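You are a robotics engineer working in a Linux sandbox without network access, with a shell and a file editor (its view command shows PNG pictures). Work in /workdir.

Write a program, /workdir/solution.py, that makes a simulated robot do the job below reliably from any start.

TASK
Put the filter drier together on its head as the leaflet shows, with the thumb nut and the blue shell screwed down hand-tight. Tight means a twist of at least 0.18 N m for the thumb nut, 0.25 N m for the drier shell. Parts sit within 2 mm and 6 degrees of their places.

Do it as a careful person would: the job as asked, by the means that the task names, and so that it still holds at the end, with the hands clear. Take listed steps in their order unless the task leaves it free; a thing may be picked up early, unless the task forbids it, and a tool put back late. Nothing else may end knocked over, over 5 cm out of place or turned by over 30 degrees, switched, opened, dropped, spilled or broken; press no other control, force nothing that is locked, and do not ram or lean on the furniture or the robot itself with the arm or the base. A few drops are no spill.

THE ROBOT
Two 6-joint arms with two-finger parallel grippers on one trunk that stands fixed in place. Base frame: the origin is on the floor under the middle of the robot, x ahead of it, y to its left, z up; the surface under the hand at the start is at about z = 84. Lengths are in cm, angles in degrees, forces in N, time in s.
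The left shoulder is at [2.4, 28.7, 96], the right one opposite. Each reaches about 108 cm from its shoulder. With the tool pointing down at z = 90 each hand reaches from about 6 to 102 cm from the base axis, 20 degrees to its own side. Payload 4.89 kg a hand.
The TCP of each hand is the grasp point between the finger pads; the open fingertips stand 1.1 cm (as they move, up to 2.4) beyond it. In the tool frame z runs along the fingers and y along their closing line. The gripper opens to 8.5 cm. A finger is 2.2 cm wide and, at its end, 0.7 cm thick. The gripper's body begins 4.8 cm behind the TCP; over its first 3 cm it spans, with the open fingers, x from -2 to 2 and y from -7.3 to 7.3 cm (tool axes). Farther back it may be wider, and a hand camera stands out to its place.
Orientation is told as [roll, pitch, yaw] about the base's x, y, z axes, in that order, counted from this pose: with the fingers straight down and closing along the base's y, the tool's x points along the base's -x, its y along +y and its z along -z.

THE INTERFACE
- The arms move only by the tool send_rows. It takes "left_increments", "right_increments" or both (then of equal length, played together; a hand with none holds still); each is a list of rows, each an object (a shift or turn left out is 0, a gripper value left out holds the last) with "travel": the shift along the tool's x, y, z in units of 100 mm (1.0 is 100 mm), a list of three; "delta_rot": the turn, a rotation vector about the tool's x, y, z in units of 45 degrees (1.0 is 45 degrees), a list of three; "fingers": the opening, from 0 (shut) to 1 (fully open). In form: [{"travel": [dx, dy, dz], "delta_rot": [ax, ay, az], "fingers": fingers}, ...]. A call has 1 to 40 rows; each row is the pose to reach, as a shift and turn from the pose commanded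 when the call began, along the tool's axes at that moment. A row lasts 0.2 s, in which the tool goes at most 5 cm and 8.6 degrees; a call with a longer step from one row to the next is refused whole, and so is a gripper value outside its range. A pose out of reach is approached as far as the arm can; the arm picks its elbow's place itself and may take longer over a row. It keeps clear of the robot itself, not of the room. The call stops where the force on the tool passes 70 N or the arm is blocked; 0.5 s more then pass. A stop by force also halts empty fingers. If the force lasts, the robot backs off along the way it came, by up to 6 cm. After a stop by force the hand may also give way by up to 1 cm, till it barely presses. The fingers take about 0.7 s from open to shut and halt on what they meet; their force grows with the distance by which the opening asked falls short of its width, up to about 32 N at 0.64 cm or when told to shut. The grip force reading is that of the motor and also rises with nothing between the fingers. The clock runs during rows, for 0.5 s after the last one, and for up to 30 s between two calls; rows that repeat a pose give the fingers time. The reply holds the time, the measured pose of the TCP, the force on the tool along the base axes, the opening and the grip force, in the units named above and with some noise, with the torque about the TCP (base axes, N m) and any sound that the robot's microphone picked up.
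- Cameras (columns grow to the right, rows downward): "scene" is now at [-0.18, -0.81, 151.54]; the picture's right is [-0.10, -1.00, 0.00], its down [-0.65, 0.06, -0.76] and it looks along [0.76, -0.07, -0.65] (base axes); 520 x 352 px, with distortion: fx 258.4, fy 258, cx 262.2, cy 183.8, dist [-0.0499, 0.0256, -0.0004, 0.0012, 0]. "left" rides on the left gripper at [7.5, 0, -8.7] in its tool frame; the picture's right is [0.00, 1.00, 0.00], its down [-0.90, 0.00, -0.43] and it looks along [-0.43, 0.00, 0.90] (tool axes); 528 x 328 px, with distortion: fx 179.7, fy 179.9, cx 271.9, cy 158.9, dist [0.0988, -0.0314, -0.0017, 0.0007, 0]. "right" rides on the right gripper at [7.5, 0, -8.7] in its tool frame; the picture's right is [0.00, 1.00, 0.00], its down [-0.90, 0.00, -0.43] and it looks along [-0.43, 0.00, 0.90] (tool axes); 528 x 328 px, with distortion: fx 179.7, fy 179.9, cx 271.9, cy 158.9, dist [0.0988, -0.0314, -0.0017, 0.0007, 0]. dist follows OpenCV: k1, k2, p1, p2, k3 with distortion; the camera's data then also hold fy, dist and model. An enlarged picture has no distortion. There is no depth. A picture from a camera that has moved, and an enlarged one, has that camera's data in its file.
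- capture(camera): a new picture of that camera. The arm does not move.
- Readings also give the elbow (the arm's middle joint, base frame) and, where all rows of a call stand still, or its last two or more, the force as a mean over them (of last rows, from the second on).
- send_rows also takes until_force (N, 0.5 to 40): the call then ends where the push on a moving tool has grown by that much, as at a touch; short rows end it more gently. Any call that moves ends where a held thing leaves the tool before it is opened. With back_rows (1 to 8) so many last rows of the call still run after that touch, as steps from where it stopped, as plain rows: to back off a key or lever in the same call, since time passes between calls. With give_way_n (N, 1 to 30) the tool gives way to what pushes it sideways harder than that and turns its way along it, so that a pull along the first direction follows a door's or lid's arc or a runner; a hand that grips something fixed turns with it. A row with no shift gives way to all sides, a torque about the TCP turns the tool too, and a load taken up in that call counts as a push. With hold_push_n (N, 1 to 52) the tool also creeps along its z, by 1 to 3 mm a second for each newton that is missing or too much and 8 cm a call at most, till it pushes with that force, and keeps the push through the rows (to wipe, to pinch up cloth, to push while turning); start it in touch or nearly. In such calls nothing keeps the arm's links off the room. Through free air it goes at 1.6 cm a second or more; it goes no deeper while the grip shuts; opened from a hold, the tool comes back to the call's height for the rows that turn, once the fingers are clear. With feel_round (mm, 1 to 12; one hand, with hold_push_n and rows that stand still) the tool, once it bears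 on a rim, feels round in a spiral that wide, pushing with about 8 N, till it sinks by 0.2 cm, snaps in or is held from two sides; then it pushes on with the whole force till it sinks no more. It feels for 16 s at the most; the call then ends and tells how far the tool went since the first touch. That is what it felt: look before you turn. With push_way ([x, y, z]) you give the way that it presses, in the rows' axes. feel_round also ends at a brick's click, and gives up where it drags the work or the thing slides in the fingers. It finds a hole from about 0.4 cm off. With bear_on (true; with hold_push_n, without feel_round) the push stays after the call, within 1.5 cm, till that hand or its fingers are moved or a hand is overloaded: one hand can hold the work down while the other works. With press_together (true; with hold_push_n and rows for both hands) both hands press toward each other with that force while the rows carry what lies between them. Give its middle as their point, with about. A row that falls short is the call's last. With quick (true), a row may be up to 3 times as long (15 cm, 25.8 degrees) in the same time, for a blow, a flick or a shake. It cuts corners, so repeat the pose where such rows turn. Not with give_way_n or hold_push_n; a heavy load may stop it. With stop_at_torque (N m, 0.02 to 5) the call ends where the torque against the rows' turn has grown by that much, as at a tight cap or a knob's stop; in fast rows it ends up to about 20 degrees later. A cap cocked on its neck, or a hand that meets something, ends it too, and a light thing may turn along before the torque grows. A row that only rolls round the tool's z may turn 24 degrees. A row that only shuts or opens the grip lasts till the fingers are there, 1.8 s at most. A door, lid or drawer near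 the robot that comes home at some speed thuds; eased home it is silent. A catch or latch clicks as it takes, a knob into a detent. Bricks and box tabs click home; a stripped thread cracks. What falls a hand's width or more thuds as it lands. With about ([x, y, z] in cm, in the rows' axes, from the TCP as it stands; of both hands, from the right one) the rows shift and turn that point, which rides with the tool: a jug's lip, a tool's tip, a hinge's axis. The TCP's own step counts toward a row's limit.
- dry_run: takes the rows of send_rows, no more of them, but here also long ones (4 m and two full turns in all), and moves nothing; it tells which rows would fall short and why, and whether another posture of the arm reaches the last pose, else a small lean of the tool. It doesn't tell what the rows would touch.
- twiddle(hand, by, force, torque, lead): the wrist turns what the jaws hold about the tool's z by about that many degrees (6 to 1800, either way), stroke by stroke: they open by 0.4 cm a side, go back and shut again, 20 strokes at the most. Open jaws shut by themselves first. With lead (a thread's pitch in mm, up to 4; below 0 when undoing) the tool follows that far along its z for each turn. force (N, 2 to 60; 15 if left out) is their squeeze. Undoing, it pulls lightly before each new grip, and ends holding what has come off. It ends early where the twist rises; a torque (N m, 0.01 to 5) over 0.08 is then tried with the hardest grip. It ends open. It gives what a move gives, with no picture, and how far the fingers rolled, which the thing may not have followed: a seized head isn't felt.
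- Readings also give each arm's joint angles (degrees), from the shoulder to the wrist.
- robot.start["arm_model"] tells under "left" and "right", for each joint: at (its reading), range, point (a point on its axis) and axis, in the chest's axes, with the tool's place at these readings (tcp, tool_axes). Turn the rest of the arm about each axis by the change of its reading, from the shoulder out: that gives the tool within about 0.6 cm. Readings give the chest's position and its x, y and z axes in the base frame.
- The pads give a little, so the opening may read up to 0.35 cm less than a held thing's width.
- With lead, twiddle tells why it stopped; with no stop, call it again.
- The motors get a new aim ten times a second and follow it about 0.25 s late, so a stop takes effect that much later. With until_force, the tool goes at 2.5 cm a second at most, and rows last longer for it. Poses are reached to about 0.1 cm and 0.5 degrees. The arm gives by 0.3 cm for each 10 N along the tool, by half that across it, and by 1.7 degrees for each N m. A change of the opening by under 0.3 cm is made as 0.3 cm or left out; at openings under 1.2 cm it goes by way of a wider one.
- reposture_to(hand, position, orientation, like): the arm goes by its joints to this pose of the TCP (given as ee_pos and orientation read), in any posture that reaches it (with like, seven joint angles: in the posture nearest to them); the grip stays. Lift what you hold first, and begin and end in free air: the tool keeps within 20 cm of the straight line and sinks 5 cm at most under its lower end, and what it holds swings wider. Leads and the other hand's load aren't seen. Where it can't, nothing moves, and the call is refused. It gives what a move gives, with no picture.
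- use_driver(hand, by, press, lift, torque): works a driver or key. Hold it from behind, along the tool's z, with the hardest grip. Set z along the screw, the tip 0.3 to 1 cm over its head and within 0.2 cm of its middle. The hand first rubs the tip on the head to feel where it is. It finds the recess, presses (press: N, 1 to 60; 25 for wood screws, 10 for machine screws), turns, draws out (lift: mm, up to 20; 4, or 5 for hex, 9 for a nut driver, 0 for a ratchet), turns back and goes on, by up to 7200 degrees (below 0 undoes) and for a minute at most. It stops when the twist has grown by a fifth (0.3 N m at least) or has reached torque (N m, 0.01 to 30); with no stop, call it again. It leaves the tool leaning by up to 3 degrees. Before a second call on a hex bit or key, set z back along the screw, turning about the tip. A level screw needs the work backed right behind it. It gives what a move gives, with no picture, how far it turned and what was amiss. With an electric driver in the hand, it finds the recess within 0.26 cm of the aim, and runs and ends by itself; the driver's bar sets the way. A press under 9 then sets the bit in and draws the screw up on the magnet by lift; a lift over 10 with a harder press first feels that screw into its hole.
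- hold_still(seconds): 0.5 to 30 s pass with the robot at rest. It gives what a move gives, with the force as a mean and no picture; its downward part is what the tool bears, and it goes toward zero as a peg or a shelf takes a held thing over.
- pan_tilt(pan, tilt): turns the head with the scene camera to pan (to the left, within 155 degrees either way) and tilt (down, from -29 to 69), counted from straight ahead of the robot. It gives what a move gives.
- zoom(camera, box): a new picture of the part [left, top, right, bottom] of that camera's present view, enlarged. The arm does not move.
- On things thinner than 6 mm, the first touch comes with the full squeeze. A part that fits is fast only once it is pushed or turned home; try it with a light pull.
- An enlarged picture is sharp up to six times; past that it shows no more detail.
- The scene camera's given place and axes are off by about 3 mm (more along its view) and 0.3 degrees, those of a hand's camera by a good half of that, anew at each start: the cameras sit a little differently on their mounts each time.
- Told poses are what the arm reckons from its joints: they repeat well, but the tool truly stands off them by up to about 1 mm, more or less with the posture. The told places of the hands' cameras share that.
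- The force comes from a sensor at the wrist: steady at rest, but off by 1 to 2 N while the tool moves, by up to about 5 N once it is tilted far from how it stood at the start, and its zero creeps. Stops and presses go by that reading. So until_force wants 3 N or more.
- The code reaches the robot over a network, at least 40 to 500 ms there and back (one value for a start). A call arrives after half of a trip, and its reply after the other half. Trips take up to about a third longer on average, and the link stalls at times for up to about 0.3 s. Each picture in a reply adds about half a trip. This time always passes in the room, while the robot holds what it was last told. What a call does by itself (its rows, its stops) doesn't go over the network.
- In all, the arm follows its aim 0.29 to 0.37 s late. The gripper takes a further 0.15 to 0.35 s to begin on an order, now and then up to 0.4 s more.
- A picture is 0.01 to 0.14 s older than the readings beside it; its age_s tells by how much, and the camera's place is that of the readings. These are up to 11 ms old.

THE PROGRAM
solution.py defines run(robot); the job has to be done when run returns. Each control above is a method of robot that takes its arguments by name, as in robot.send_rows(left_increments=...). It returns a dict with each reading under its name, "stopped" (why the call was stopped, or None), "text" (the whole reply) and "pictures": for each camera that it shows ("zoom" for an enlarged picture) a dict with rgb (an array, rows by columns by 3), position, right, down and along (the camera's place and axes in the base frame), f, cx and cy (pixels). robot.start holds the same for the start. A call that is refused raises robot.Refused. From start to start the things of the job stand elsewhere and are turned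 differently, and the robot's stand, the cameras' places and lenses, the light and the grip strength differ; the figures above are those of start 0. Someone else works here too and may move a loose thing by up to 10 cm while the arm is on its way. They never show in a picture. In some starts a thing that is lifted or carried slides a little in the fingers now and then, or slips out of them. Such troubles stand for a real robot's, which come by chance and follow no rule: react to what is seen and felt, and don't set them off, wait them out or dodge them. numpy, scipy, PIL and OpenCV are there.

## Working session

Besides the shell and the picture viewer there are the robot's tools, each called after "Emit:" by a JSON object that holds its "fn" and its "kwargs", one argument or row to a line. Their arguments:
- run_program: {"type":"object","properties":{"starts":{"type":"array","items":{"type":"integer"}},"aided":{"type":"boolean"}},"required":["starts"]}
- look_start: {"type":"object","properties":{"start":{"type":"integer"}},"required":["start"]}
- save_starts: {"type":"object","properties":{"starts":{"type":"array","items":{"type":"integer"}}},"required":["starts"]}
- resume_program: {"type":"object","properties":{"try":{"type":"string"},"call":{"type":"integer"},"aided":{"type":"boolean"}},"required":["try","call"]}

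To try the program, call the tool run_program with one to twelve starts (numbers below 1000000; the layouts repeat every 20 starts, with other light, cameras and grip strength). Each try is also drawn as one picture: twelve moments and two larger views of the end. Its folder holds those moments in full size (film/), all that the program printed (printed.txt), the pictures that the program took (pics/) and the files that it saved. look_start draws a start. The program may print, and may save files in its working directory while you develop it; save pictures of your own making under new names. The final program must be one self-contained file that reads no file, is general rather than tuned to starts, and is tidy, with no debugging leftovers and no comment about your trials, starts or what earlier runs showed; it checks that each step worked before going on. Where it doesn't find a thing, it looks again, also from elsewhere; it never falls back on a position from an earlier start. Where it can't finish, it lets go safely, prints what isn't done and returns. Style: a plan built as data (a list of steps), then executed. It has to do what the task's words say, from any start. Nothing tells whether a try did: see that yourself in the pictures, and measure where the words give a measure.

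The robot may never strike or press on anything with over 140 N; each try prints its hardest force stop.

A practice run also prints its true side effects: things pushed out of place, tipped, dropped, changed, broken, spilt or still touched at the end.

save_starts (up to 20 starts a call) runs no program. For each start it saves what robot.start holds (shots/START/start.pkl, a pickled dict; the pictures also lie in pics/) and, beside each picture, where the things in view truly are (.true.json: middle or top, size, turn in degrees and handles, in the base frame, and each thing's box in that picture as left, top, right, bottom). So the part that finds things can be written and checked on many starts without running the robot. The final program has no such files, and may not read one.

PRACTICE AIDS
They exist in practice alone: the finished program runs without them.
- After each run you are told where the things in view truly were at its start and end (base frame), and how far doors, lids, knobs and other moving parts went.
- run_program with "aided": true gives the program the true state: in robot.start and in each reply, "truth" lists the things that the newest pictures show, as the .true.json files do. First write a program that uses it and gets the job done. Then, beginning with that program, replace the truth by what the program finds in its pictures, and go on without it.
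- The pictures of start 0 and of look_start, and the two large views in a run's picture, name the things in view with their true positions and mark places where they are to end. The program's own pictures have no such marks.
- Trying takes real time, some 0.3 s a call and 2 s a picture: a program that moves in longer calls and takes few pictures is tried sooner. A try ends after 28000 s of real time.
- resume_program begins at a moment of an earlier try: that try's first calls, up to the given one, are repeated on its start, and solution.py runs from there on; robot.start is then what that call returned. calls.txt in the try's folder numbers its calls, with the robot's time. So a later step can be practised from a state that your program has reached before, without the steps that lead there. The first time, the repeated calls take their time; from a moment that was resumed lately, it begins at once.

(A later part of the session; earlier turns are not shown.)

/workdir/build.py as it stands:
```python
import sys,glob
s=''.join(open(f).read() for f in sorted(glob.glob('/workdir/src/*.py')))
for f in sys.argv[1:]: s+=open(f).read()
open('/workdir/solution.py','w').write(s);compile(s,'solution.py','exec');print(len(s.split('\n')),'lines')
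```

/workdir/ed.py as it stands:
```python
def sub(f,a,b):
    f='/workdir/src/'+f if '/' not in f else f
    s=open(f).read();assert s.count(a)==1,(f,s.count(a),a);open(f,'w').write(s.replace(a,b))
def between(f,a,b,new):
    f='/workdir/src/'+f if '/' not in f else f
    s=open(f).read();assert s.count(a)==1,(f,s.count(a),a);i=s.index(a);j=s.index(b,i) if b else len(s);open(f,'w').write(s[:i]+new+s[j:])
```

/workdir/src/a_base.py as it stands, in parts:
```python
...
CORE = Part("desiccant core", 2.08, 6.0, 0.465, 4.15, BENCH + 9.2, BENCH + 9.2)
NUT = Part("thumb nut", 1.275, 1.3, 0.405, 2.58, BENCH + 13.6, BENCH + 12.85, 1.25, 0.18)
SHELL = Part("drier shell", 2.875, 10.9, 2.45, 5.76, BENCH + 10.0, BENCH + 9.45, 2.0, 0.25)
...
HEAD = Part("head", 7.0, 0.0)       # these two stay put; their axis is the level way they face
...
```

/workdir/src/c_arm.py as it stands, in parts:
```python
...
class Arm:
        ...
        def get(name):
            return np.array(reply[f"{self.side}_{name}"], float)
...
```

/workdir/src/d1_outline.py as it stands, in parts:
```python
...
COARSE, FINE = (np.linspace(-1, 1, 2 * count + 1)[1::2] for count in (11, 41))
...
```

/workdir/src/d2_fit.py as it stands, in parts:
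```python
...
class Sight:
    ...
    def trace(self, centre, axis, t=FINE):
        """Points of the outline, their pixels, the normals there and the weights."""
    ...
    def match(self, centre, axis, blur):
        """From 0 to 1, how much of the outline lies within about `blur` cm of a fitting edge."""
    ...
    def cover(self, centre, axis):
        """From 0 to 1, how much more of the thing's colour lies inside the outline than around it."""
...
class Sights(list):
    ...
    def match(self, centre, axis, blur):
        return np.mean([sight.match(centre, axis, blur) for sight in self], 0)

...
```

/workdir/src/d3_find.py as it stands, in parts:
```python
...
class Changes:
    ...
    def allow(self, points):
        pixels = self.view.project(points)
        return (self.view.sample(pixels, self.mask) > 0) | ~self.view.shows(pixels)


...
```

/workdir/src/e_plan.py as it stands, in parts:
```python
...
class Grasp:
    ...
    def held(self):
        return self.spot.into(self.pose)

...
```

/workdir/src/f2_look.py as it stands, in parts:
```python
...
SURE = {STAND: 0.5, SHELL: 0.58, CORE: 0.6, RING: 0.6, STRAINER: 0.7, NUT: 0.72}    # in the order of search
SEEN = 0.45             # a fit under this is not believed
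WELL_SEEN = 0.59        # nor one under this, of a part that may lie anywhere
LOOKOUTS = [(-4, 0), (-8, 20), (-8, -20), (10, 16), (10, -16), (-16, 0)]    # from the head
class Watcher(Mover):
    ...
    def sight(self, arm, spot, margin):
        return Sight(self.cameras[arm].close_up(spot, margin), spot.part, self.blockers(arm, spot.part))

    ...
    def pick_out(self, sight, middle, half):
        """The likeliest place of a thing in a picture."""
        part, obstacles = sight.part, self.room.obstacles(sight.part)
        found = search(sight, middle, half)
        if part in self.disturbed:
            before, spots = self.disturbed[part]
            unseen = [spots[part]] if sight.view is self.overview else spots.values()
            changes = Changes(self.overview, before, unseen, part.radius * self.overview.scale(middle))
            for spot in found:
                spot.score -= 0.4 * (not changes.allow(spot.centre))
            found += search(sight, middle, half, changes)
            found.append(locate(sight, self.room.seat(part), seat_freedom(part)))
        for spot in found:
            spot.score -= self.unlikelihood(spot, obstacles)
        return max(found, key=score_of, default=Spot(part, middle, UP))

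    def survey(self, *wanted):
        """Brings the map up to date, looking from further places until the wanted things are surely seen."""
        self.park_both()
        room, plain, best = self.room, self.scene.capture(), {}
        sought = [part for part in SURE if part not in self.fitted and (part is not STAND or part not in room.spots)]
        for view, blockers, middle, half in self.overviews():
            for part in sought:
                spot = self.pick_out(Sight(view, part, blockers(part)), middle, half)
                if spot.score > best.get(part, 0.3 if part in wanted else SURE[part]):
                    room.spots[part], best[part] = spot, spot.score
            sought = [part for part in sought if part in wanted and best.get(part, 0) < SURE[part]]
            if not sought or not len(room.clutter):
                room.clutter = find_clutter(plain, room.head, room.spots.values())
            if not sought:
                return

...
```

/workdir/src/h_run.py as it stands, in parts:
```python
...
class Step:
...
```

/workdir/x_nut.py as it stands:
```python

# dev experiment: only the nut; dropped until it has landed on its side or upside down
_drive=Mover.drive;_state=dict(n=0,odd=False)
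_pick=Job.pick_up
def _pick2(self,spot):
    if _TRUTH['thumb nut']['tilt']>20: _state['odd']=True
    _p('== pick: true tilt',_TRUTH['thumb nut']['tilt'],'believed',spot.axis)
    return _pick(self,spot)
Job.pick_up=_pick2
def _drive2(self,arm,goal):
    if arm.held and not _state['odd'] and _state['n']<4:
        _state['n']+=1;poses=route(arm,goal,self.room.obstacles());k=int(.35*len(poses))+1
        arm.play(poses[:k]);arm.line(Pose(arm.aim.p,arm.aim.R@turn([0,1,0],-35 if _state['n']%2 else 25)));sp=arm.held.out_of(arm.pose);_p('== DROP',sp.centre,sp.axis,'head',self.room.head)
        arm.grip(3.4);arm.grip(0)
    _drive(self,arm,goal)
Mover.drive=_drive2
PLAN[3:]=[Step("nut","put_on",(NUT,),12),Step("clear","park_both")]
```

View /workdir/v/nuts.png

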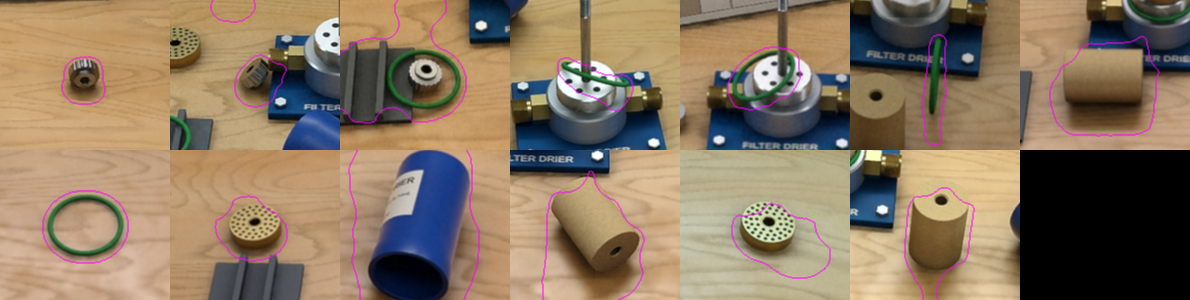

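```bash
cd /workdir && python3 - <<'E'
from ed import *
between('d3_find.py','    step, rate = (0.8','    signs = ','''    step = 0.8 if by_colour else 0.4

    def rate(centres, axes):
        inside = changes.allow(sight.trace(centres, axes, COARSE)[0]).mean(-1) ** 4 if changes else 1.0
        return inside * (sight.cover(centres, axes) if by_colour else sight.match(centres, axes, 0.2))
''')
E
python3 t_b.py
```

```text
025_start2 true [66.4, -14.4, 85.3] 90 found [ 65.78 -14.17  85.08] [-0.68 -0.12  0.72] 0.67 3.0
025_start14 true [74.4, 9.3, 85.1] 45 found [72.29  8.86 85.08] [0.6  0.35 0.72] 0.41 2.6
025_start9 true [51.4, 6.4, 84.9] 166 found [51.8   6.34 85.08] [-0.68 -0.12  0.72] 0.79 3.4
025_start6 true [47.2, -1.7, 1.3] 90 found [ 74.51 -15.22  85.08] [0.6  0.35 0.72] 0.16 2.5
024_start21 true [94.0, 67.0, 3.0] 0 found [36.39 18.28 86.08] [-0.  1.  0.] 0.11 2.3
023_start4 true [66.2, -8.9, 88.4] 39 found [65.05 -7.98 87.8 ] [ 0. -0.  1.] -0.02 1.8
023_start7 true [70.2, 3.5, 88.6] 26 found [73.74  3.8  85.08] [-0.01  0.32  0.95] 0.51 2.0
023_start10 true [52.3, 4.3, 86.9] 90 found [52.22  4.29 86.91] [-0.01  1.    0.02] 0.54 1.8
023_start13 true [57.7, 6.3, 86.1] 90 found [57.79  6.37 86.08] [-0.02  1.    0.  ] 0.7 3.2
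023_start13 true [51.1, 4.4, 84.2] 0 found [51.19  4.42 84.2 ] [0. 0. 1.] 0.88 2.0
023_start13 true [63.5, 16.9, 84.6] 0 found [63.32 16.82 84.6 ] [0. 0. 1.] 0.78 2.8
023_start13 true [52.4, -12.8, 86.9] 90 found [ 52.21 -12.34  86.88] [-0.97  0.25  0.  ] 0.71 3.5
023_start2 true [48.3, -2.7, 86.1] 90 found [48.55 -2.64 86.08] [0.86 0.51 0.  ] 0.7 3.3
024_start22 true [54.6, -15.5, 84.6] 0 found [ 54.44 -15.62  84.6 ] [0. 0. 1.] 0.8 2.6
018_start5 true [53.3, -2.4, 87.0] 0 found [53.24 -2.56 87.  ] [0. 0. 1.] 0.74 3.2
```

```bash
cd /workdir && python3 - <<'E'
from ed import *
sub('f2_look.py','''            sought = [part for part in sought if part in wanted and best.get(part, 0) < SURE[part]]
''','''            sought = [part for part in sought if part in wanted
                      and best.get(part, 0) < (GLIMPSED if part in self.disturbed else SURE[part])]
''')
sub('f2_look.py','best.get(part, 0.3 if part in wanted','best.get(part, GLIMPSED if part in wanted')
sub('f2_look.py','''SEEN = 0.45             # a fit under this is not believed
''','''GLIMPSED = 0.3          # a fit over this is worth a closer look
SEEN = 0.45             # a close fit under this is not believed
''')
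E
python3 t_mc.py lay 2>&1 | tail -22 | cut -c1-150; python3 build.py dev_log.py x_nut.py
```

```text
0  r28/0.0/0.0/1.5  l20/0.7/0.0/0.6  r20/0.7/0.0/0.0  r0/0.0/0.0/0.0  r45/0.0/0.0/0.0  14s
1  r28/0.3/0.0/1.5  r30/1.0/0.0/0.1  l0/0.0/0.0/0.0  r0/0.0/0.0/0.0  r45/0.0/0.0/0.0  21s
2  r28/0.0/0.0/1.5  r30/1.0/0.0/0.2  r0/0.0/0.0/0.0  l0/0.0/0.0/0.0  l45/0.0/0.0/0.0  24s
3  r28/0.3/0.0/1.5  r20/0.7/0.0/0.6  l0/0.0/0.0/0.1  r0/0.0/0.0/0.0  r25/2.6/0.0/0.4  24s
4  r28/0.0/0.0/1.5  r30/1.0/0.0/0.1  l0/0.0/0.0/0.0  l0/0.0/0.0/0.0  r25/0.7/0.0/0.0  25s
5  r28/0.8/0.5/1.5  l30/1.0/0.0/0.1  l0/0.0/0.0/0.0  r0/0.0/0.0/0.0  r35/0.3/0.0/0.0  32s
6  r28/0.3/0.0/1.5  r30/1.0/0.0/0.2  r0/0.0/0.0/0.0  r0/0.0/0.1/0.0  r25/1.9/0.0/0.1  28s
7  r28/1.3/0.0/1.5  l30/1.0/0.0/0.2  l0/0.0/0.0/0.0  l20/0.7/0.1/0.0  l45/0.0/0.0/0.0  24s
8  r28/0.3/0.0/1.5  r20/0.7/0.0/0.6  l20/0.7/0.0/0.0  r0/0.0/0.0/0.0  r45/0.0/0.0/0.0  21s
9  r28/0.0/0.0/1.5  l30/1.0/0.0/0.2  l0/0.0/0.0/0.0  l0/0.0/0.0/0.0  r45/0.0/0.0/0.0  25s
10  r28/0.8/0.0/1.5  l30/1.0/0.0/0.1  r0/0.0/0.0/0.0  l0/0.0/0.2/0.0  l25/0.7/0.1/0.0  28s
11  r28/0.0/0.0/1.6  l20/0.7/0.0/0.6  l0/0.0/0.0/0.0  r0/0.0/0.0/0.0  r35/0.3/0.0/0.0  24s
12  r28/0.0/0.0/1.5  r30/1.0/0.0/0.3  l20/0.7/0.0/0.0  r0/0.0/0.0/0.0  l45/0.0/0.0/0.0  23s
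13  r28/0.3/0.0/1.5  l30/1.0/0.0/0.2  r0/0.0/0.0/0.0  r0/0.0/0.0/0.0  r25/0.7/0.0/0.0  21s
14  r28/1.5/0.0/1.5  r20/0.7/0.0/0.6  l0/0.0/0.0/0.0  l0/0.0/0.0/0.0  l45/0.0/0.0/0.0  17s
15  r28/0.0/0.2/1.5  r30/1.0/0.0/0.2  l0/0.0/0.0/0.0  r0/0.0/0.3/0.0  r12/1.1/1.6/2.4  14s
16  l28/0.8/9.2/1.5  l20/0.7/0.0/0.6  l0/0.0/0.0/0.4  l0/0.0/0.0/0.5  r25/0.7/0.0/0.0  13s
17  r28/0.0/0.0/1.5  r30/1.0/0.0/0.1  r0/0.0/0.0/0.0  r0/0.0/0.0/0.0  r12/1.1/0.0/1.9  13s
18  l28/0.5/0.0/1.5  l30/1.0/0.0/0.1  l0/0.0/0.0/0.0  l0/0.0/0.0/0.0  r45/0.0/0.0/0.0  15s
19  r28/0.3/0.0/1.5  r20/0.7/0.0/0.6  r0/0.0/0.0/0.0  r0/0.0/0.0/0.0  r0/3.1/0.1/2.7  14s
1907 lines
```

Emit:
{"fn": "run_program", "kwargs": {
  "starts": [2,9,14,16],
  "aided": true
}}

```text
start 2: the program ran to its end; ended at 453 s after 201 calls; force stops 0; side effects: none; picture: runs/026_start2/film.png
truly, at the start (base frame, cm): sealing ring middle [51.2, 15.5, 85.7], turned -91.0 degrees; strainer middle [53.3, -17.6, 84.6], turned -47.0 degrees; desiccant core middle [47.5, -1.5, 87.0], turned 90.0 degrees; thumb nut middle [61.7, 15.9, 84.7], turned -177.0 degrees; drier shell middle [41.3, 10.0, 86.9], turned -53.0 degrees; left carton flap middle [76.3, -37.5, 108.1], turned to 100.0 degrees (shut 0.0, open 190.0); vice jaw middle [41.0, 41.0, 91.0], slid to 0.0 (shut 0.0, open 8.0); vice screw bar middle [33.5, 41.0, 88.6], turned to 0.0 degrees (shut 0.0, open 200.0); back carton flap middle [93.1, -32.3, 108.1], turned to 104.0 degrees (shut 0.0, open 190.0)
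truly, at the end (base frame, cm): sealing ring middle [51.2, 15.5, 85.7], turned -91.0 degrees; strainer middle [53.3, -17.6, 84.6], turned -47.0 degrees; desiccant core middle [47.5, -1.5, 87.0], turned 90.0 degrees; thumb nut middle [60.0, 2.0, 97.6], turned -119.0 degrees; drier shell middle [41.3, 10.0, 86.9], turned -53.0 degrees; vice jaw middle [41.0, 41.0, 91.0], slid to 0.0 (shut 0.0, open 8.0); vice screw bar middle [33.5, 41.0, 88.6], turned to 0.0 degrees (shut 0.0, open 200.0); left carton flap middle [76.3, -37.5, 108.1], turned to 100.0 degrees (shut 0.0, open 190.0)
truly, parts that move: left carton flap turns from 0 (shut) to 190 (open) degrees: 100 at the start, 100 to 100 on the way, 100 at the end; vice jaw slides from 0 (shut) to 80 (open) mm: 0 at the start, 0 to 0 on the way, 0 at the end; vice screw bar turns from 0 (shut) to 200 (open) degrees: 0 at the start, 0 to 0 on the way, 0 at the end; back carton flap turns from 0 (shut) to 190 (open) degrees: 104 at the start, 104 to 104 on the way, 104 at the end
nut: the fingers did not get a hold on the thumb nut
nut: the thumb nut slipped out of the fingers
nut: the thumb nut slipped out of the fingers
nut: the thumb nut slipped out of the fingers
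The filter drier is assembled and tight.

start 9: the program ran to its end; ended at 815 s after 333 calls; force stops 0; side effects: none; picture: runs/026_start9/film.png
truly, at the start (base frame, cm): sealing ring middle [51.3, 10.5, 85.7], turned -87.0 degrees; strainer middle [53.6, 20.3, 84.6], turned -124.0 degrees; desiccant core middle [67.2, 0.5, 87.0], turned 133.0 degrees; thumb nut middle [59.6, 7.1, 84.7], turned 113.0 degrees; drier shell middle [53.3, -13.5, 86.9], turned -42.0 degrees; vice jaw middle [41.0, 36.0, 91.0], slid to 0.0 (shut 0.0, open 8.0); vice screw bar middle [33.5, 36.0, 88.6], turned to 0.0 degrees (shut 0.0, open 200.0); left carton flap middle [76.3, -42.5, 108.1], turned to 100.0 degrees (shut 0.0, open 190.0)
truly, at the end (base frame, cm): sealing ring middle [71.8, 7.5, 84.2], turned 88.0 degrees; strainer middle [53.7, 20.8, 84.6], turned -126.0 degrees; desiccant core middle [67.2, 0.5, 87.0], turned 133.0 degrees; thumb nut middle [66.0, -23.2, 85.3], turned 91.0 degrees; drier shell middle [53.3, -13.5, 86.9], turned -42.0 degrees; vice jaw middle [41.0, 36.0, 91.0], slid to 0.0 (shut 0.0, open 8.0); vice screw bar middle [33.5, 36.0, 88.6], turned to 0.0 degrees (shut 0.0, open 200.0); left carton flap middle [76.3, -42.5, 108.1], turned to 100.0 degrees (shut 0.0, open 190.0)
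truly, parts that move: vice jaw slides from 0 (shut) to 80 (open) mm: 0 at the start, 0 to 0 on the way, 0 at the end; vice screw bar turns from 0 (shut) to 200 (open) degrees: 0 at the start, 0 to 0 on the way, 0 at the end; left carton flap turns from 0 (shut) to 190 (open) degrees: 100 at the start, 100 to 100 on the way, 100 at the end; back carton flap turns from 0 (shut) to 190 (open) degrees: 104 at the start, 104 to 104 on the way, 104 at the end; front carton flap turns from 0 (shut) to 190 (open) degrees: 98 at the start, 98 to 98 on the way, 98 at the end
nut: the thumb nut slipped out of the fingers
nut: the thumb nut slipped out of the fingers
nut: the thumb nut slipped out of the fingers
nut: the thumb nut slipped out of the fingers
nut: the thumb nut was put down, to be taken anew
nut: the thumb nut is not where it was seen
nut: the thumb nut is not where it was seen
nut: no hand can take the thumb nut where it lies
nut: no hand can take the thumb nut where it lies
nut: the thumb nut is not where it was seen
nut: the thumb nut is not where it was seen
nut: the thumb nut is not where it was seen
Not done: nut; clear

start 14: the program ran to its end; ended at 589 s after 262 calls; force stops 0; side effects: none; picture: runs/026_start14/film.png
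truly, at the start (base frame, cm): sealing ring middle [65.8, 16.5, 85.7], turned -89.0 degrees; strainer middle [78.2, 16.5, 84.6], turned -170.0 degrees; desiccant core middle [58.0, 13.7, 87.0], turned -90.0 degrees; thumb nut middle [85.0, 12.3, 84.7], turned 72.0 degrees; drier shell middle [61.3, 0.3, 86.9], turned -127.0 degrees; vice jaw middle [56.0, 41.0, 91.0], slid to 0.0 (shut 0.0, open 8.0); vice screw bar middle [48.5, 41.0, 88.6], turned to 0.0 degrees (shut 0.0, open 200.0)
truly, at the end (base frame, cm): sealing ring middle [65.8, 16.5, 85.7], turned -89.0 degrees; strainer middle [75.7, 22.9, 84.6], turned -134.0 degrees; desiccant core middle [58.0, 13.7, 87.0], turned -90.0 degrees; thumb nut middle [75.0, 2.0, 97.6], turned -98.0 degrees; drier shell middle [61.3, 0.3, 86.9], turned -127.0 degrees; vice screw bar middle [48.5, 41.0, 88.6], turned to 0.0 degrees (shut 0.0, open 200.0); vice jaw middle [56.0, 41.0, 91.0], slid to 0.0 (shut 0.0, open 8.0)
truly, parts that move: vice jaw slides from 0 (shut) to 80 (open) mm: 0 at the start, 0 to 0 on the way, 0 at the end; vice screw bar turns from 0 (shut) to 200 (open) degrees: 0 at the start, 0 to 0 on the way, 0 at the end; left carton flap turns from 0 (shut) to 190 (open) degrees: 100 at the start, 100 to 100 on the way, 100 at the end; back carton flap turns from 0 (shut) to 190 (open) degrees: 104 at the start, 104 to 104 on the way, 104 at the end
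nut: the thumb nut slipped out of the fingers
nut: the thumb nut slipped out of the fingers
nut: the thumb nut is not where it was seen
nut: the thumb nut is not where it was seen
nut: the thumb nut slipped out of the fingers
nut: the thumb nut was put down, to be taken anew
nut: the fingers did not get a hold on the thumb nut
The filter drier is assembled and tight.

start 16: the program ran to its end; ended at 867 s after 354 calls; force stops 0; side effects: none; picture: runs/026_start16/film.png
truly, at the start (base frame, cm): sealing ring middle [71.0, 16.0, 85.7], turned -90.0 degrees; strainer middle [87.9, 15.1, 84.6], turned 1.0 degrees; desiccant core middle [71.8, 8.3, 87.0], turned -76.0 degrees; thumb nut middle [69.1, -7.7, 84.7], turned -50.0 degrees; drier shell middle [63.4, 2.9, 86.9], turned 79.0 degrees; vice jaw middle [61.0, 41.0, 91.0], slid to 0.0 (shut 0.0, open 8.0); vice screw bar middle [53.5, 41.0, 88.6], turned to 0.0 degrees (shut 0.0, open 200.0)
truly, at the end (base frame, cm): sealing ring middle [71.2, 16.0, 85.7], turned -90.0 degrees; strainer middle [87.9, 15.1, 84.6], turned 1.0 degrees; desiccant core middle [71.8, 8.3, 87.0], turned -76.0 degrees; thumb nut middle [65.5, -3.4, 85.3], turned -99.0 degrees; drier shell middle [61.9, 3.2, 86.9], turned 167.0 degrees; vice screw bar middle [53.5, 41.0, 88.6], turned to 0.0 degrees (shut 0.0, open 200.0); vice jaw middle [61.0, 41.0, 91.0], slid to 0.0 (shut 0.0, open 8.0)
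truly, parts that move: vice jaw slides from 0 (shut) to 80 (open) mm: 0 at the start, 0 to 0 on the way, 0 at the end; vice screw bar turns from 0 (shut) to 200 (open) degrees: 0 at the start, 0 to 0 on the way, 0 at the end; left carton flap turns from 0 (shut) to 190 (open) degrees: 100 at the start, 100 to 100 on the way, 100 at the end; back carton flap turns from 0 (shut) to 190 (open) degrees: 104 at the start, 104 to 104 on the way, 104 at the end; front carton flap turns from 0 (shut) to 190 (open) degrees: 98 at the start, 98 to 98 on the way, 98 at the end
nut: the thumb nut slipped out of the fingers
nut: the thumb nut slipped out of the fingers
nut: the thumb nut is not where it was seen
nut: the fingers did not get a hold on the thumb nut
nut: the fingers did not get a hold on the thumb nut
nut: the thumb nut is not where it was seen
nut: the thumb nut is not where it was seen
nut: the thumb nut is not where it was seen
nut: the thumb nut is not where it was seen
nut: the thumb nut is not where it was seen
nut: no hand can take the thumb nut where it lies
nut: the thumb nut is not where it was seen
Not done: nut; clear
```

```bash
cd /workdir && sh(){ echo "== $1"; grep -v ": done\|pick_out [^n]" runs/026_start$1/detail.txt | sed -n "$2" | grep -v "foot_signs\|tell_ends" | cut -c1-140 | head -$3; }; sh 2 '/== pick: true tilt [1-9]/,$p' 7; sh 9 '/put down, to/,$p' 8; sh 14 '/put down, to/,$p' 20;  sh 16 '/is not where/,$p' 24
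```

```text
== 2
== pick: true tilt 33 believed [-0.55 -0.01  0.83]
177-177 t=397 plan_grasp nut: right tilt 23 cost 1.0
180-181 t=412 look_at r nut: [54.12  5.53 85.09] tilt 34 az 180 sc 0.84 | err [ 0.02 -0.07  0.09] tilt 33 yaw -161.0
189-190 t=427 look_in_hand r: [54.09  5.46 89.15] tilt 33 az -180 sc 0.71 | err [-0.11 -0.04  0.05] tilt 33 yaw -161.0 open 2.56
191-192 t=433 look_in_hand r: [ 60.09   1.92 100.54] tilt 0 az 131 sc 0.59 | err [ 0.09 -0.08  0.04] tilt 0 yaw -119.0 open 2.56
      [194 t=438] send_rows: stopped in row 9 (right hand): the force on the tool changed by as much as 
193-195 t=439 sink r: True z 97.72 end 97.60 xy [0.03 0.03] F [0.  0.  0.1] M [-0.18  0.1  -0.13]
== 9
170-201 t=459 put_on nut !! the thumb nut was put down, to be taken anew
210-210 t=468 pick_out nut: [68.96  7.09 85.08] tilt 44 az 9 sc 0.67 | err [ 2.96 30.29 -0.22] tilt 90 yaw 91.0
202-210 t=468 find nut: [68.96  7.09 85.08] tilt 44 az 9 sc 0.67 | err [ 2.96 30.29 -0.22] tilt 90 yaw 91.0
210-216 t=498 measure_freely nut !! the thumb nut is not where it was seen
226-226 t=511 pick_out nut: [73.92  7.66 85.09] tilt 44 az 10 sc 0.66 | err [ 7.92 30.86 -0.21] tilt 90 yaw 91.0
217-226 t=511 find nut: [73.92  7.66 85.09] tilt 44 az 10 sc 0.66 | err [ 7.92 30.86 -0.21] tilt 90 yaw 91.0
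226-231 t=536 measure_freely nut !! the thumb nut is not where it was seen
241-241 t=550 pick_out nut: [71.98  8.6  85.08] tilt 44 az 51 sc 0.55 | err [ 5.98 31.8  -0.22] tilt 90 yaw 91.0
== 14
159-190 t=421 put_on nut !! the thumb nut was put down, to be taken anew
199-199 t=430 pick_out nut: [ 71.72 -14.62  84.65] tilt 0 az 0 sc 0.83 | err [ 0.02  0.08 -0.05] tilt 0 yaw -129.0
191-199 t=430 find nut: [ 71.72 -14.62  84.65] tilt 0 az 0 sc 0.83 | err [ 0.02  0.08 -0.05] tilt 0 yaw -129.0
199-204 t=454 measure_freely nut: [ 71.82 -14.74  84.66] tilt 0 az 0 sc 0.80 | err [ 0.12 -0.04 -0.04] tilt 0 yaw -129.0
== pick: true tilt 0 believed [0. 0. 1.]
206-206 t=460 plan_grasp nut: left tilt 0 cost 0.0
210-211 t=478 look_at l nut: [ 71.73 -14.65  84.66] tilt 0 az 0 sc 0.78 | err [ 0.03  0.05 -0.04] tilt 0 yaw -129.0
206-218 t=491 pick_up nut !! the fingers did not get a hold on the thumb nut
227-227 t=500 pick_out nut: [ 66.8  -10.01  84.65] tilt 0 az 0 sc 0.82 | err [ 0.1   0.09 -0.05] tilt 0 yaw -114.0
219-227 t=500 find nut: [ 66.8  -10.01  84.65] tilt 0 az 0 sc 0.82 | err [ 0.1   0.09 -0.05] tilt 0 yaw -114.0
227-232 t=523 measure_freely nut: [ 66.83 -10.1   84.64] tilt 0 az 0 sc 0.81 | err [ 0.13  0.   -0.06] tilt 0 yaw -114.0
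== pick: true tilt 0 believed [0. 0. 1.]
234-234 t=530 plan_grasp nut: left tilt 0 cost 0.0
238-239 t=546 look_at l nut: [ 66.72 -10.02  84.64] tilt 0 az 0 sc 0.78 | err [ 0.02  0.08 -0.06] tilt 0 yaw -114.0
247-248 t=561 look_in_hand l: [ 66.8  -10.    88.67] tilt 0 az 15 sc 0.86 | err [-0.    0.1   0.07] tilt 0 yaw -114.0 open 2.55
249-250 t=565 look_in_hand l: [ 75.05   2.06 100.49] tilt 0 az 48 sc 0.87 | err [ 0.05  0.06 -0.01] tilt 0 yaw -99.0 open 2.55
      [255 t=574] send_rows: stopped in row 3 (left hand): the force on the tool changed by as much as w
253-256 t=575 sink l: True z 97.63 end 97.60 xy [-0.01  0.  ] F [-0.3  0.4  0.6] M [ 0.16  0.02 -0.01]
258-261 t=583 inspect nut: [75.03  2.05 97.64] tilt 0 az 87 sc 0.72 | err [0.03 0.05 0.04] tilt 0 yaw -98.0
calls 262 cpu 137
== 16
115-119 t=253 measure_freely nut !! the thumb nut is not where it was seen
128-128 t=264 pick_out nut: [65.71 -0.93 85.09] tilt 44 az -10 sc 0.14 | err [ 0.21  2.47 -0.21] tilt 90 yaw -99.0
131-131 t=278 pick_out nut: [68.55 14.06 85.28] tilt 90 az -139 sc 0.67 | err [ 3.05 17.46 -0.02] tilt 90 yaw -99.0
120-131 t=278 find nut: [68.55 14.06 85.28] tilt 90 az -139 sc 0.67 | err [ 3.05 17.46 -0.02] tilt 90 yaw -99.0
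131-135 t=290 measure_freely nut: [67.86 16.   85.28] tilt 90 az 178 sc 0.67 | err [ 2.36 19.4  -0.02] tilt 90 yaw -99.0
== pick: true tilt 90 believed [ 1.   -0.04 -0.  ]
140-140 t=305 plan_grasp nut: left tilt 25 cost 2.6
143-144 t=316 look_at l nut: [67.63 16.23 85.28] tilt 90 az 0 sc 0.62 | err [ 2.13 19.63 -0.02] tilt 90 yaw -99.0
140-153 t=332 pick_up nut !! the fingers did not get a hold on the thumb nut
162-162 t=339 pick_out nut: [65.71 -0.93 85.09] tilt 44 az -10 sc 0.13 | err [ 0.21  2.47 -0.21] tilt 90 yaw -99.0
166-166 t=356 pick_out nut: [69.11 13.75 85.28] tilt 90 az -130 sc 0.70 | err [ 3.61 17.15 -0.02] tilt 90 yaw -99.0
154-166 t=356 find nut: [69.11 13.75 85.28] tilt 90 az -130 sc 0.70 | err [ 3.61 17.15 -0.02] tilt 90 yaw -99.0
166-170 t=371 measure_freely nut: [67.96 16.25 84.85] tilt 88 az 177 sc 0.76 | err [ 2.46 19.65 -0.45] tilt 90 yaw -99.0
== pick: true tilt 90 believed [-1.    0.05  0.04]
175-175 t=388 plan_grasp nut: right tilt 43 cost 0.6
180-181 t=406 look_at r nut: [67.89 16.3  84.85] tilt 88 az -177 sc 0.48 | err [ 2.39 19.7  -0.45] tilt 90 yaw -99.0
175-190 t=422 pick_up nut !! the fingers did not get a hold on the thumb nut
200-200 t=432 pick_out nut: [65.71 -0.93 85.09] tilt 44 az -10 sc 0.14 | err [ 0.21  2.47 -0.21] tilt 90 yaw -99.0
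203-203 t=449 pick_out nut: [76.02  0.55 85.28] tilt 90 az -171 sc 0.50 | err [10.52  3.95 -0.02] tilt 90 yaw -99.0
191-203 t=449 find nut: [76.02  0.55 85.28] tilt 90 az -171 sc 0.50 | err [10.52  3.95 -0.02] tilt 90 yaw -99.0
203-207 t=464 measure_freely nut !! the thumb nut is not where it was seen
216-216 t=477 pick_out nut: [65.71 -0.93 85.09] tilt 44 az -10 sc 0.14 | err [ 0.21  2.47 -0.21] tilt 90 yaw -99.0
219-219 t=495 pick_out nut: [69.09 13.77 85.28] tilt 90 az -130 sc 0.68 | err [ 3.59 17.17 -0.02] tilt 90 yaw -99.0
208-219 t=495 find nut: [69.09 13.77 85.28] tilt 90 az -130 sc 0.68 | err [ 3.59 17.17 -0.02] tilt 90 yaw -99.0
```

```bash
cd /workdir && python3 - <<'E'
from ed import *
sub('f2_look.py','''            unseen = [spots[part]] if sight.view is self.overview else spots.values()
''','''            screens = (part,) if sight.view is self.overview else (part, HEAD, CORE, SHELL)
            unseen = [spots[thing] for thing in screens if thing in spots]
''')
sub('f2_look.py','''            sought = [part for part in sought if part in wanted
                      and best.get(part, 0) < (GLIMPSED if part in self.disturbed else SURE[part])]
''','''            sought = [part for part in sought if part in wanted and best.get(part, 0) < SURE[part]
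                      and not (part in best and part in self.disturbed and view is self.overview)]
''')
sub('./x_nut.py','''PLAN[3:]=[Step("nut","put_on",(NUT,),12),Step("clear","park_both")]''','''PLAN[8:]=[Step("clear","park_both")]''')
sub('./x_nut.py',"if arm.held and not","if arm.held and arm.held.part is NUT and not")
sub('./x_nut.py',"    if _TRUTH['thumb nut']['tilt']>20","    if spot.part is not NUT: return _pick(self,spot)\n    if _TRUTH['thumb nut']['tilt']>20")
E
python3 build.py dev_log.py x_nut.py
```

```text
1909 lines
```

Emit:
{"fn": "run_program", "kwargs": {
  "starts": [9,16,2,11,5],
  "aided": true
}}

```text
start 9: the program ran to its end; ended at 1281 s after 564 calls; force stops 0; side effects: none; picture: runs/027_start9/film.png
truly, at the start (base frame, cm): sealing ring middle [51.3, 10.5, 85.7], turned -87.0 degrees; strainer middle [53.6, 20.3, 84.6], turned -124.0 degrees; desiccant core middle [67.2, 0.5, 87.0], turned 133.0 degrees; thumb nut middle [59.6, 7.1, 84.7], turned 113.0 degrees; drier shell middle [53.3, -13.5, 86.9], turned -42.0 degrees; vice jaw middle [41.0, 36.0, 91.0], slid to 0.0 (shut 0.0, open 8.0); vice screw bar middle [33.5, 36.0, 88.6], turned to 0.0 degrees (shut 0.0, open 200.0); left carton flap middle [76.3, -42.5, 108.1], turned to 100.0 degrees (shut 0.0, open 190.0)
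truly, at the end (base frame, cm): sealing ring middle [60.0, -3.0, 87.8], turned -72.0 degrees; strainer middle [60.0, -3.0, 89.6], turned 117.0 degrees; desiccant core middle [60.0, -3.0, 93.2], turned 118.0 degrees; thumb nut middle [61.2, 5.0, 85.3], turned -19.0 degrees; drier shell middle [53.3, -13.5, 86.9], turned -42.0 degrees; vice jaw middle [41.0, 36.0, 91.0], slid to 0.0 (shut 0.0, open 8.0); vice screw bar middle [33.5, 36.0, 88.6], turned to 0.0 degrees (shut 0.0, open 200.0); left carton flap middle [76.3, -42.5, 108.1], turned to 100.0 degrees (shut 0.0, open 190.0)
truly, parts that move: vice jaw slides from 0 (shut) to 80 (open) mm: 0 at the start, 0 to 0 on the way, 0 at the end; vice screw bar turns from 0 (shut) to 200 (open) degrees: 0 at the start, 0 to 0 on the way, 0 at the end; left carton flap turns from 0 (shut) to 190 (open) degrees: 100 at the start, 100 to 100 on the way, 100 at the end; back carton flap turns from 0 (shut) to 190 (open) degrees: 104 at the start, 104 to 104 on the way, 104 at the end; front carton flap turns from 0 (shut) to 190 (open) degrees: 98 at the start, 98 to 98 on the way, 98 at the end
put the strainer on: the strainer is not where it was seen
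put the strainer on: the strainer slipped out of the fingers
put the thumb nut on: the thumb nut slipped out of the fingers
put the thumb nut on: the thumb nut slipped out of the fingers
put the thumb nut on: the thumb nut slipped out of the fingers
put the thumb nut on: the thumb nut slipped out of the fingers
put the thumb nut on: the thumb nut slipped out of the fingers
put the thumb nut on: the thumb nut is not where it was seen
put the thumb nut on: no hand can take the thumb nut where it lies
put the thumb nut on: no hand can take the thumb nut where it lies
put the thumb nut on: the thumb nut is not where it was seen
put the thumb nut on: no hand can take the thumb nut where it lies
put the thumb nut on: no hand can take the thumb nut where it lies
put the thumb nut on: no hand can take the thumb nut where it lies
Not done: put the thumb nut on; screw the thumb nut down; clear

start 16: the program ran to its end; ended at 606 s after 223 calls; force stops 0; side effects: none; picture: runs/027_start16/film.png
truly, at the start (base frame, cm): sealing ring middle [71.0, 16.0, 85.7], turned -90.0 degrees; strainer middle [87.9, 15.1, 84.6], turned 1.0 degrees; desiccant core middle [71.8, 8.3, 87.0], turned -76.0 degrees; thumb nut middle [69.1, -7.7, 84.7], turned -50.0 degrees; drier shell middle [63.4, 2.9, 86.9], turned 79.0 degrees; vice jaw middle [61.0, 41.0, 91.0], slid to 0.0 (shut 0.0, open 8.0); vice screw bar middle [53.5, 41.0, 88.6], turned to 0.0 degrees (shut 0.0, open 200.0)
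truly, at the end (base frame, cm): sealing ring middle [80.0, 1.9, 87.8], turned -91.0 degrees; strainer middle [80.0, 2.0, 89.6], turned -50.0 degrees; desiccant core middle [80.1, 2.0, 93.2], turned -75.0 degrees; thumb nut middle [80.0, 2.0, 96.8], turned 34.0 degrees; drier shell middle [63.4, 2.9, 86.9], turned 79.0 degrees; vice screw bar middle [53.5, 41.0, 88.6], turned to 0.0 degrees (shut 0.0, open 200.0); vice jaw middle [61.0, 41.0, 91.0], slid to 0.0 (shut 0.0, open 8.0)
truly, parts that move: vice jaw slides from 0 (shut) to 80 (open) mm: 0 at the start, 0 to 0 on the way, 0 at the end; vice screw bar turns from 0 (shut) to 200 (open) degrees: 0 at the start, 0 to 0 on the way, 0 at the end; left carton flap turns from 0 (shut) to 190 (open) degrees: 100 at the start, 100 to 100 on the way, 100 at the end; back carton flap turns from 0 (shut) to 190 (open) degrees: 104 at the start, 104 to 104 on the way, 104 at the end; front carton flap turns from 0 (shut) to 190 (open) degrees: 98 at the start, 98 to 98 on the way, 98 at the end
put the thumb nut on: the thumb nut slipped out of the fingers
The thumb nut is down and has borne 0.27 N m.
The filter drier is assembled and tight.

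start 2: the program ran to its end; ended at 839 s after 302 calls; force stops 0; side effects: none; picture: runs/027_start2/film.png
truly, at the start (base frame, cm): sealing ring middle [51.2, 15.5, 85.7], turned -91.0 degrees; strainer middle [53.3, -17.6, 84.6], turned -47.0 degrees; desiccant core middle [47.5, -1.5, 87.0], turned 90.0 degrees; thumb nut middle [61.7, 15.9, 84.7], turned -177.0 degrees; drier shell middle [41.3, 10.0, 86.9], turned -53.0 degrees; left carton flap middle [76.3, -37.5, 108.1], turned to 100.0 degrees (shut 0.0, open 190.0); vice jaw middle [41.0, 41.0, 91.0], slid to 0.0 (shut 0.0, open 8.0); vice screw bar middle [33.5, 41.0, 88.6], turned to 0.0 degrees (shut 0.0, open 200.0); back carton flap middle [93.1, -32.3, 108.1], turned to 104.0 degrees (shut 0.0, open 190.0)
truly, at the end (base frame, cm): sealing ring middle [60.0, 2.0, 87.8], turned -80.0 degrees; strainer middle [60.0, 2.0, 89.6], turned -2.0 degrees; desiccant core middle [60.0, 2.0, 93.2], turned -42.0 degrees; thumb nut middle [60.0, 2.0, 96.9], turned -39.0 degrees; drier shell middle [41.3, 10.0, 86.9], turned -53.0 degrees; vice jaw middle [41.0, 41.0, 91.0], slid to 0.0 (shut 0.0, open 8.0); vice screw bar middle [33.5, 41.0, 88.6], turned to 0.0 degrees (shut 0.0, open 200.0); left carton flap middle [76.3, -37.5, 108.1], turned to 100.0 degrees (shut 0.0, open 190.0)
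truly, parts that move: left carton flap turns from 0 (shut) to 190 (open) degrees: 100 at the start, 100 to 100 on the way, 100 at the end; vice jaw slides from 0 (shut) to 80 (open) mm: 0 at the start, 0 to 0 on the way, 0 at the end; vice screw bar turns from 0 (shut) to 200 (open) degrees: 0 at the start, 0 to 0 on the way, 0 at the end; back carton flap turns from 0 (shut) to 190 (open) degrees: 104 at the start, 104 to 104 on the way, 104 at the end; front carton flap turns from 0 (shut) to 190 (open) degrees: 98 at the start, 98 to 98 on the way, 98 at the end
put the desiccant core on: the desiccant core slipped out of the fingers
put the thumb nut on: the thumb nut slipped out of the fingers
put the thumb nut on: the thumb nut was put down, to be taken anew
put the thumb nut on: the thumb nut is not where it was seen
The thumb nut is down and has borne 0.27 N m.
The filter drier is assembled and tight.

start 11: the program ran to its end; ended at 1104 s after 426 calls; force stops 0; side effects: none; picture: runs/027_start11/film.png
truly, at the start (base frame, cm): sealing ring middle [55.9, 11.3, 85.7], turned -84.0 degrees; strainer middle [65.4, -21.9, 84.6], turned 154.0 degrees; desiccant core middle [49.3, -3.5, 87.0], turned 48.0 degrees; thumb nut middle [48.3, 19.5, 84.7], turned 163.0 degrees; drier shell middle [53.5, -28.0, 86.9], turned -35.0 degrees; left carton flap middle [81.3, -42.5, 108.1], turned to 100.0 degrees (shut 0.0, open 190.0); vice jaw middle [46.0, 36.0, 91.0], slid to 0.0 (shut 0.0, open 8.0); vice screw bar middle [38.5, 36.0, 88.6], turned to 0.0 degrees (shut 0.0, open 200.0)
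truly, at the end (base frame, cm): sealing ring middle [65.0, -3.1, 87.8], turned -50.0 degrees; strainer middle [65.0, -3.0, 89.6], turned 159.0 degrees; desiccant core middle [65.1, -3.1, 93.2], turned 47.0 degrees; thumb nut middle [65.0, -3.0, 96.8], turned 55.0 degrees; drier shell middle [53.5, -28.0, 86.9], turned -35.0 degrees; vice jaw middle [46.0, 36.0, 91.0], slid to 0.0 (shut 0.0, open 8.0); vice screw bar middle [38.5, 36.0, 88.6], turned to 0.0 degrees (shut 0.0, open 200.0)
truly, parts that move: left carton flap turns from 0 (shut) to 190 (open) degrees: 100 at the start, 100 to 100 on the way, 100 at the end; vice jaw slides from 0 (shut) to 80 (open) mm: 0 at the start, 0 to 0 on the way, 0 at the end; vice screw bar turns from 0 (shut) to 200 (open) degrees: 0 at the start, 0 to 0 on the way, 0 at the end; back carton flap turns from 0 (shut) to 190 (open) degrees: 104 at the start, 104 to 104 on the way, 104 at the end; front carton flap turns from 0 (shut) to 190 (open) degrees: 98 at the start, 98 to 98 on the way, 98 at the end
put the desiccant core on: the desiccant core slipped out of the fingers
put the thumb nut on: the thumb nut slipped out of the fingers
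put the thumb nut on: the thumb nut slipped out of the fingers
put the thumb nut on: the thumb nut was put down, to be taken anew
put the thumb nut on: the thumb nut slipped out of the fingers
put the thumb nut on: the thumb nut slipped out of the fingers
put the thumb nut on: the thumb nut was put down, to be taken anew
The thumb nut is down and has borne 0.27 N m.
The filter drier is assembled and tight.

start 5: the program ran to its end; ended at 762 s after 282 calls; force stops 0; side effects: none; picture: runs/027_start5/film.png
truly, at the start (base frame, cm): sealing ring middle [51.0, 21.0, 85.7], turned -90.0 degrees; strainer middle [48.8, 14.2, 84.6], turned -29.0 degrees; desiccant core middle [53.7, -2.7, 87.0], turned 18.0 degrees; thumb nut middle [47.0, 7.4, 84.7], turned 14.0 degrees; drier shell middle [51.8, -13.0, 86.9], turned 33.0 degrees; left carton flap middle [76.3, -32.5, 108.1], turned to 100.0 degrees (shut 0.0, open 190.0); vice jaw middle [41.0, 46.0, 91.0], slid to 0.0 (shut 0.0, open 8.0); vice screw bar middle [33.5, 46.0, 88.6], turned to 0.0 degrees (shut 0.0, open 200.0); back carton flap middle [93.1, -27.3, 108.1], turned to 104.0 degrees (shut 0.0, open 190.0); front carton flap middle [86.1, -46.8, 108.3], turned to 98.0 degrees (shut 0.0, open 190.0)
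truly, at the end (base frame, cm): sealing ring middle [60.0, 6.9, 87.8], turned -87.0 degrees; strainer middle [60.0, 7.0, 89.6], turned -14.0 degrees; desiccant core middle [60.0, 6.9, 93.2], turned 19.0 degrees; thumb nut middle [60.0, 7.0, 96.8], turned 95.0 degrees; drier shell middle [51.8, -13.0, 86.9], turned 33.0 degrees; vice jaw middle [41.0, 46.0, 91.0], slid to 0.0 (shut 0.0, open 8.0); vice screw bar middle [33.5, 46.0, 88.6], turned to 0.0 degrees (shut 0.0, open 200.0)
truly, parts that move: left carton flap turns from 0 (shut) to 190 (open) degrees: 100 at the start, 100 to 100 on the way, 100 at the end; vice jaw slides from 0 (shut) to 80 (open) mm: 0 at the start, 0 to 0 on the way, 0 at the end; vice screw bar turns from 0 (shut) to 200 (open) degrees: 0 at the start, 0 to 0 on the way, 0 at the end; back carton flap turns from 0 (shut) to 190 (open) degrees: 104 at the start, 104 to 104 on the way, 104 at the end; front carton flap turns from 0 (shut) to 190 (open) degrees: 98 at the start, 98 to 98 on the way, 98 at the end
put the desiccant core on: the fingers did not get a hold on the desiccant core
put the thumb nut on: the thumb nut slipped out of the fingers
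put the thumb nut on: the thumb nut was put down, to be taken anew
The thumb nut is down and has borne 0.27 N m.
The filter drier is assembled and tight.
```

```bash
cd /workdir; grep -v ": done\|pick_out [^n]" runs/027_start9/detail.txt | grep -v "foot_signs\|tell_ends\|look_in_hand" | sed -n '/DROP/,$p' | grep "DROP\|find\|measure\|!!\|pick:" | cut -c1-140 | sed -n '14,36p'; for s in 2 11 5; do grep "== pick" runs/027_start$s/detail.txt | cut -c1-60 | tr '\n' ';'; echo; done
```

```text
== pick: true tilt 180 believed [ 0.  0. -1.]
310-311 t=680 put_down r !! the thumb nut slipped out of the fingers
312-321 t=689 find nut: [55.54  6.21 84.65] tilt 180 az 0 sc 0.83 | err [ 0.04 -0.09  0.05] tilt 180 yaw -167.0
321-326 t=709 measure_freely nut: [55.51  6.29 84.65] tilt 180 az 0 sc 0.76 | err [ 0.01 -0.01  0.05] tilt 180 yaw -167.0
== pick: true tilt 180 believed [ 0.  0. -1.]
342-343 t=757 put_down r !! the thumb nut slipped out of the fingers
344-352 t=765 find nut: [59.83  5.18 85.28] tilt 90 az 99 sc 0.44 | err [-1.37  0.18 -0.02] tilt 90 yaw -19.0
352-357 t=785 measure_freely nut !! the thumb nut is not where it was seen
358-386 t=854 find nut: [64.4  -1.76 85.28] tilt 90 az 0 sc 0.44 | err [ 3.2  -6.76 -0.02] tilt 90 yaw -19.0
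386-390 t=865 measure_freely nut: [62.47 -4.23 85.28] tilt 90 az -30 sc 0.74 | err [ 1.27 -9.23 -0.02] tilt 90 yaw -19.0
== pick: true tilt 90 believed [ 0.87 -0.5   0.  ]
393-393 t=880 plan_grasp nut !! no hand can take the thumb nut where it lies
394-420 t=937 find nut: [ 58.42 -17.58  85.28] tilt 90 az 140 sc 0.58 | err [ -2.78 -22.58  -0.02] tilt 90 yaw -19.0
420-425 t=953 measure_freely nut: [ 56.75 -16.92  85.28] tilt 90 az 144 sc 0.69 | err [ -4.45 -21.92  -0.02] tilt 90 yaw -19.0
== pick: true tilt 90 believed [ 0.81 -0.59 -0.  ]
429-429 t=962 plan_grasp nut !! no hand can take the thumb nut where it lies
430-456 t=1019 find nut: [61.16  5.25 85.28] tilt 90 az -120 sc 0.42 | err [-0.04  0.25 -0.02] tilt 90 yaw -19.0
456-460 t=1029 measure_freely nut !! the thumb nut is not where it was seen
461-487 t=1088 find nut: [ 58.41 -17.58  85.28] tilt 90 az 139 sc 0.58 | err [ -2.79 -22.58  -0.02] tilt 90 yaw -19.0
487-492 t=1104 measure_freely nut: [ 57.42 -16.1   85.28] tilt 90 az 143 sc 0.70 | err [ -3.78 -21.1   -0.02] tilt 90 yaw -19.0
== pick: true tilt 90 believed [ 0.8 -0.6 -0. ]
494-494 t=1111 plan_grasp nut !! no hand can take the thumb nut where it lies
495-521 t=1167 find nut: [ 57.76 -18.02  85.28] tilt 90 az 129 sc 0.59 | err [ -3.44 -23.02  -0.02] tilt 90 yaw -19.0
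== pick: true tilt 0 believed [0. 0. 1.];== pick: true tilt 180 believed [ 0.  0. -1.];== pick: true tilt 90 believed [ 1.   -0.01  0.  ];
== pick: true tilt 0 believed [0. 0. 1.];== pick: true tilt 0 believed [0. 0. 1.];== pick: true tilt 180 believed [ 0.  0. -1.];== pick: true tilt 0 believed [0. 0. 1.];== pick: true tilt 180 believed [ 0.  0. -1.];== pick: true tilt 180 believed [ 0.  0. -1.];== pick: true tilt 90 believed [1. 0. 0.];
== pick: true tilt 0 believed [0. 0. 1.];== pick: true tilt 180 believed [ 0.  0. -1.];== pick: true tilt 0 believed [0. 0. 1.];
```

```bash
cd /workdir && python3 build.py dev_log.py
```

```text
1891 lines
```

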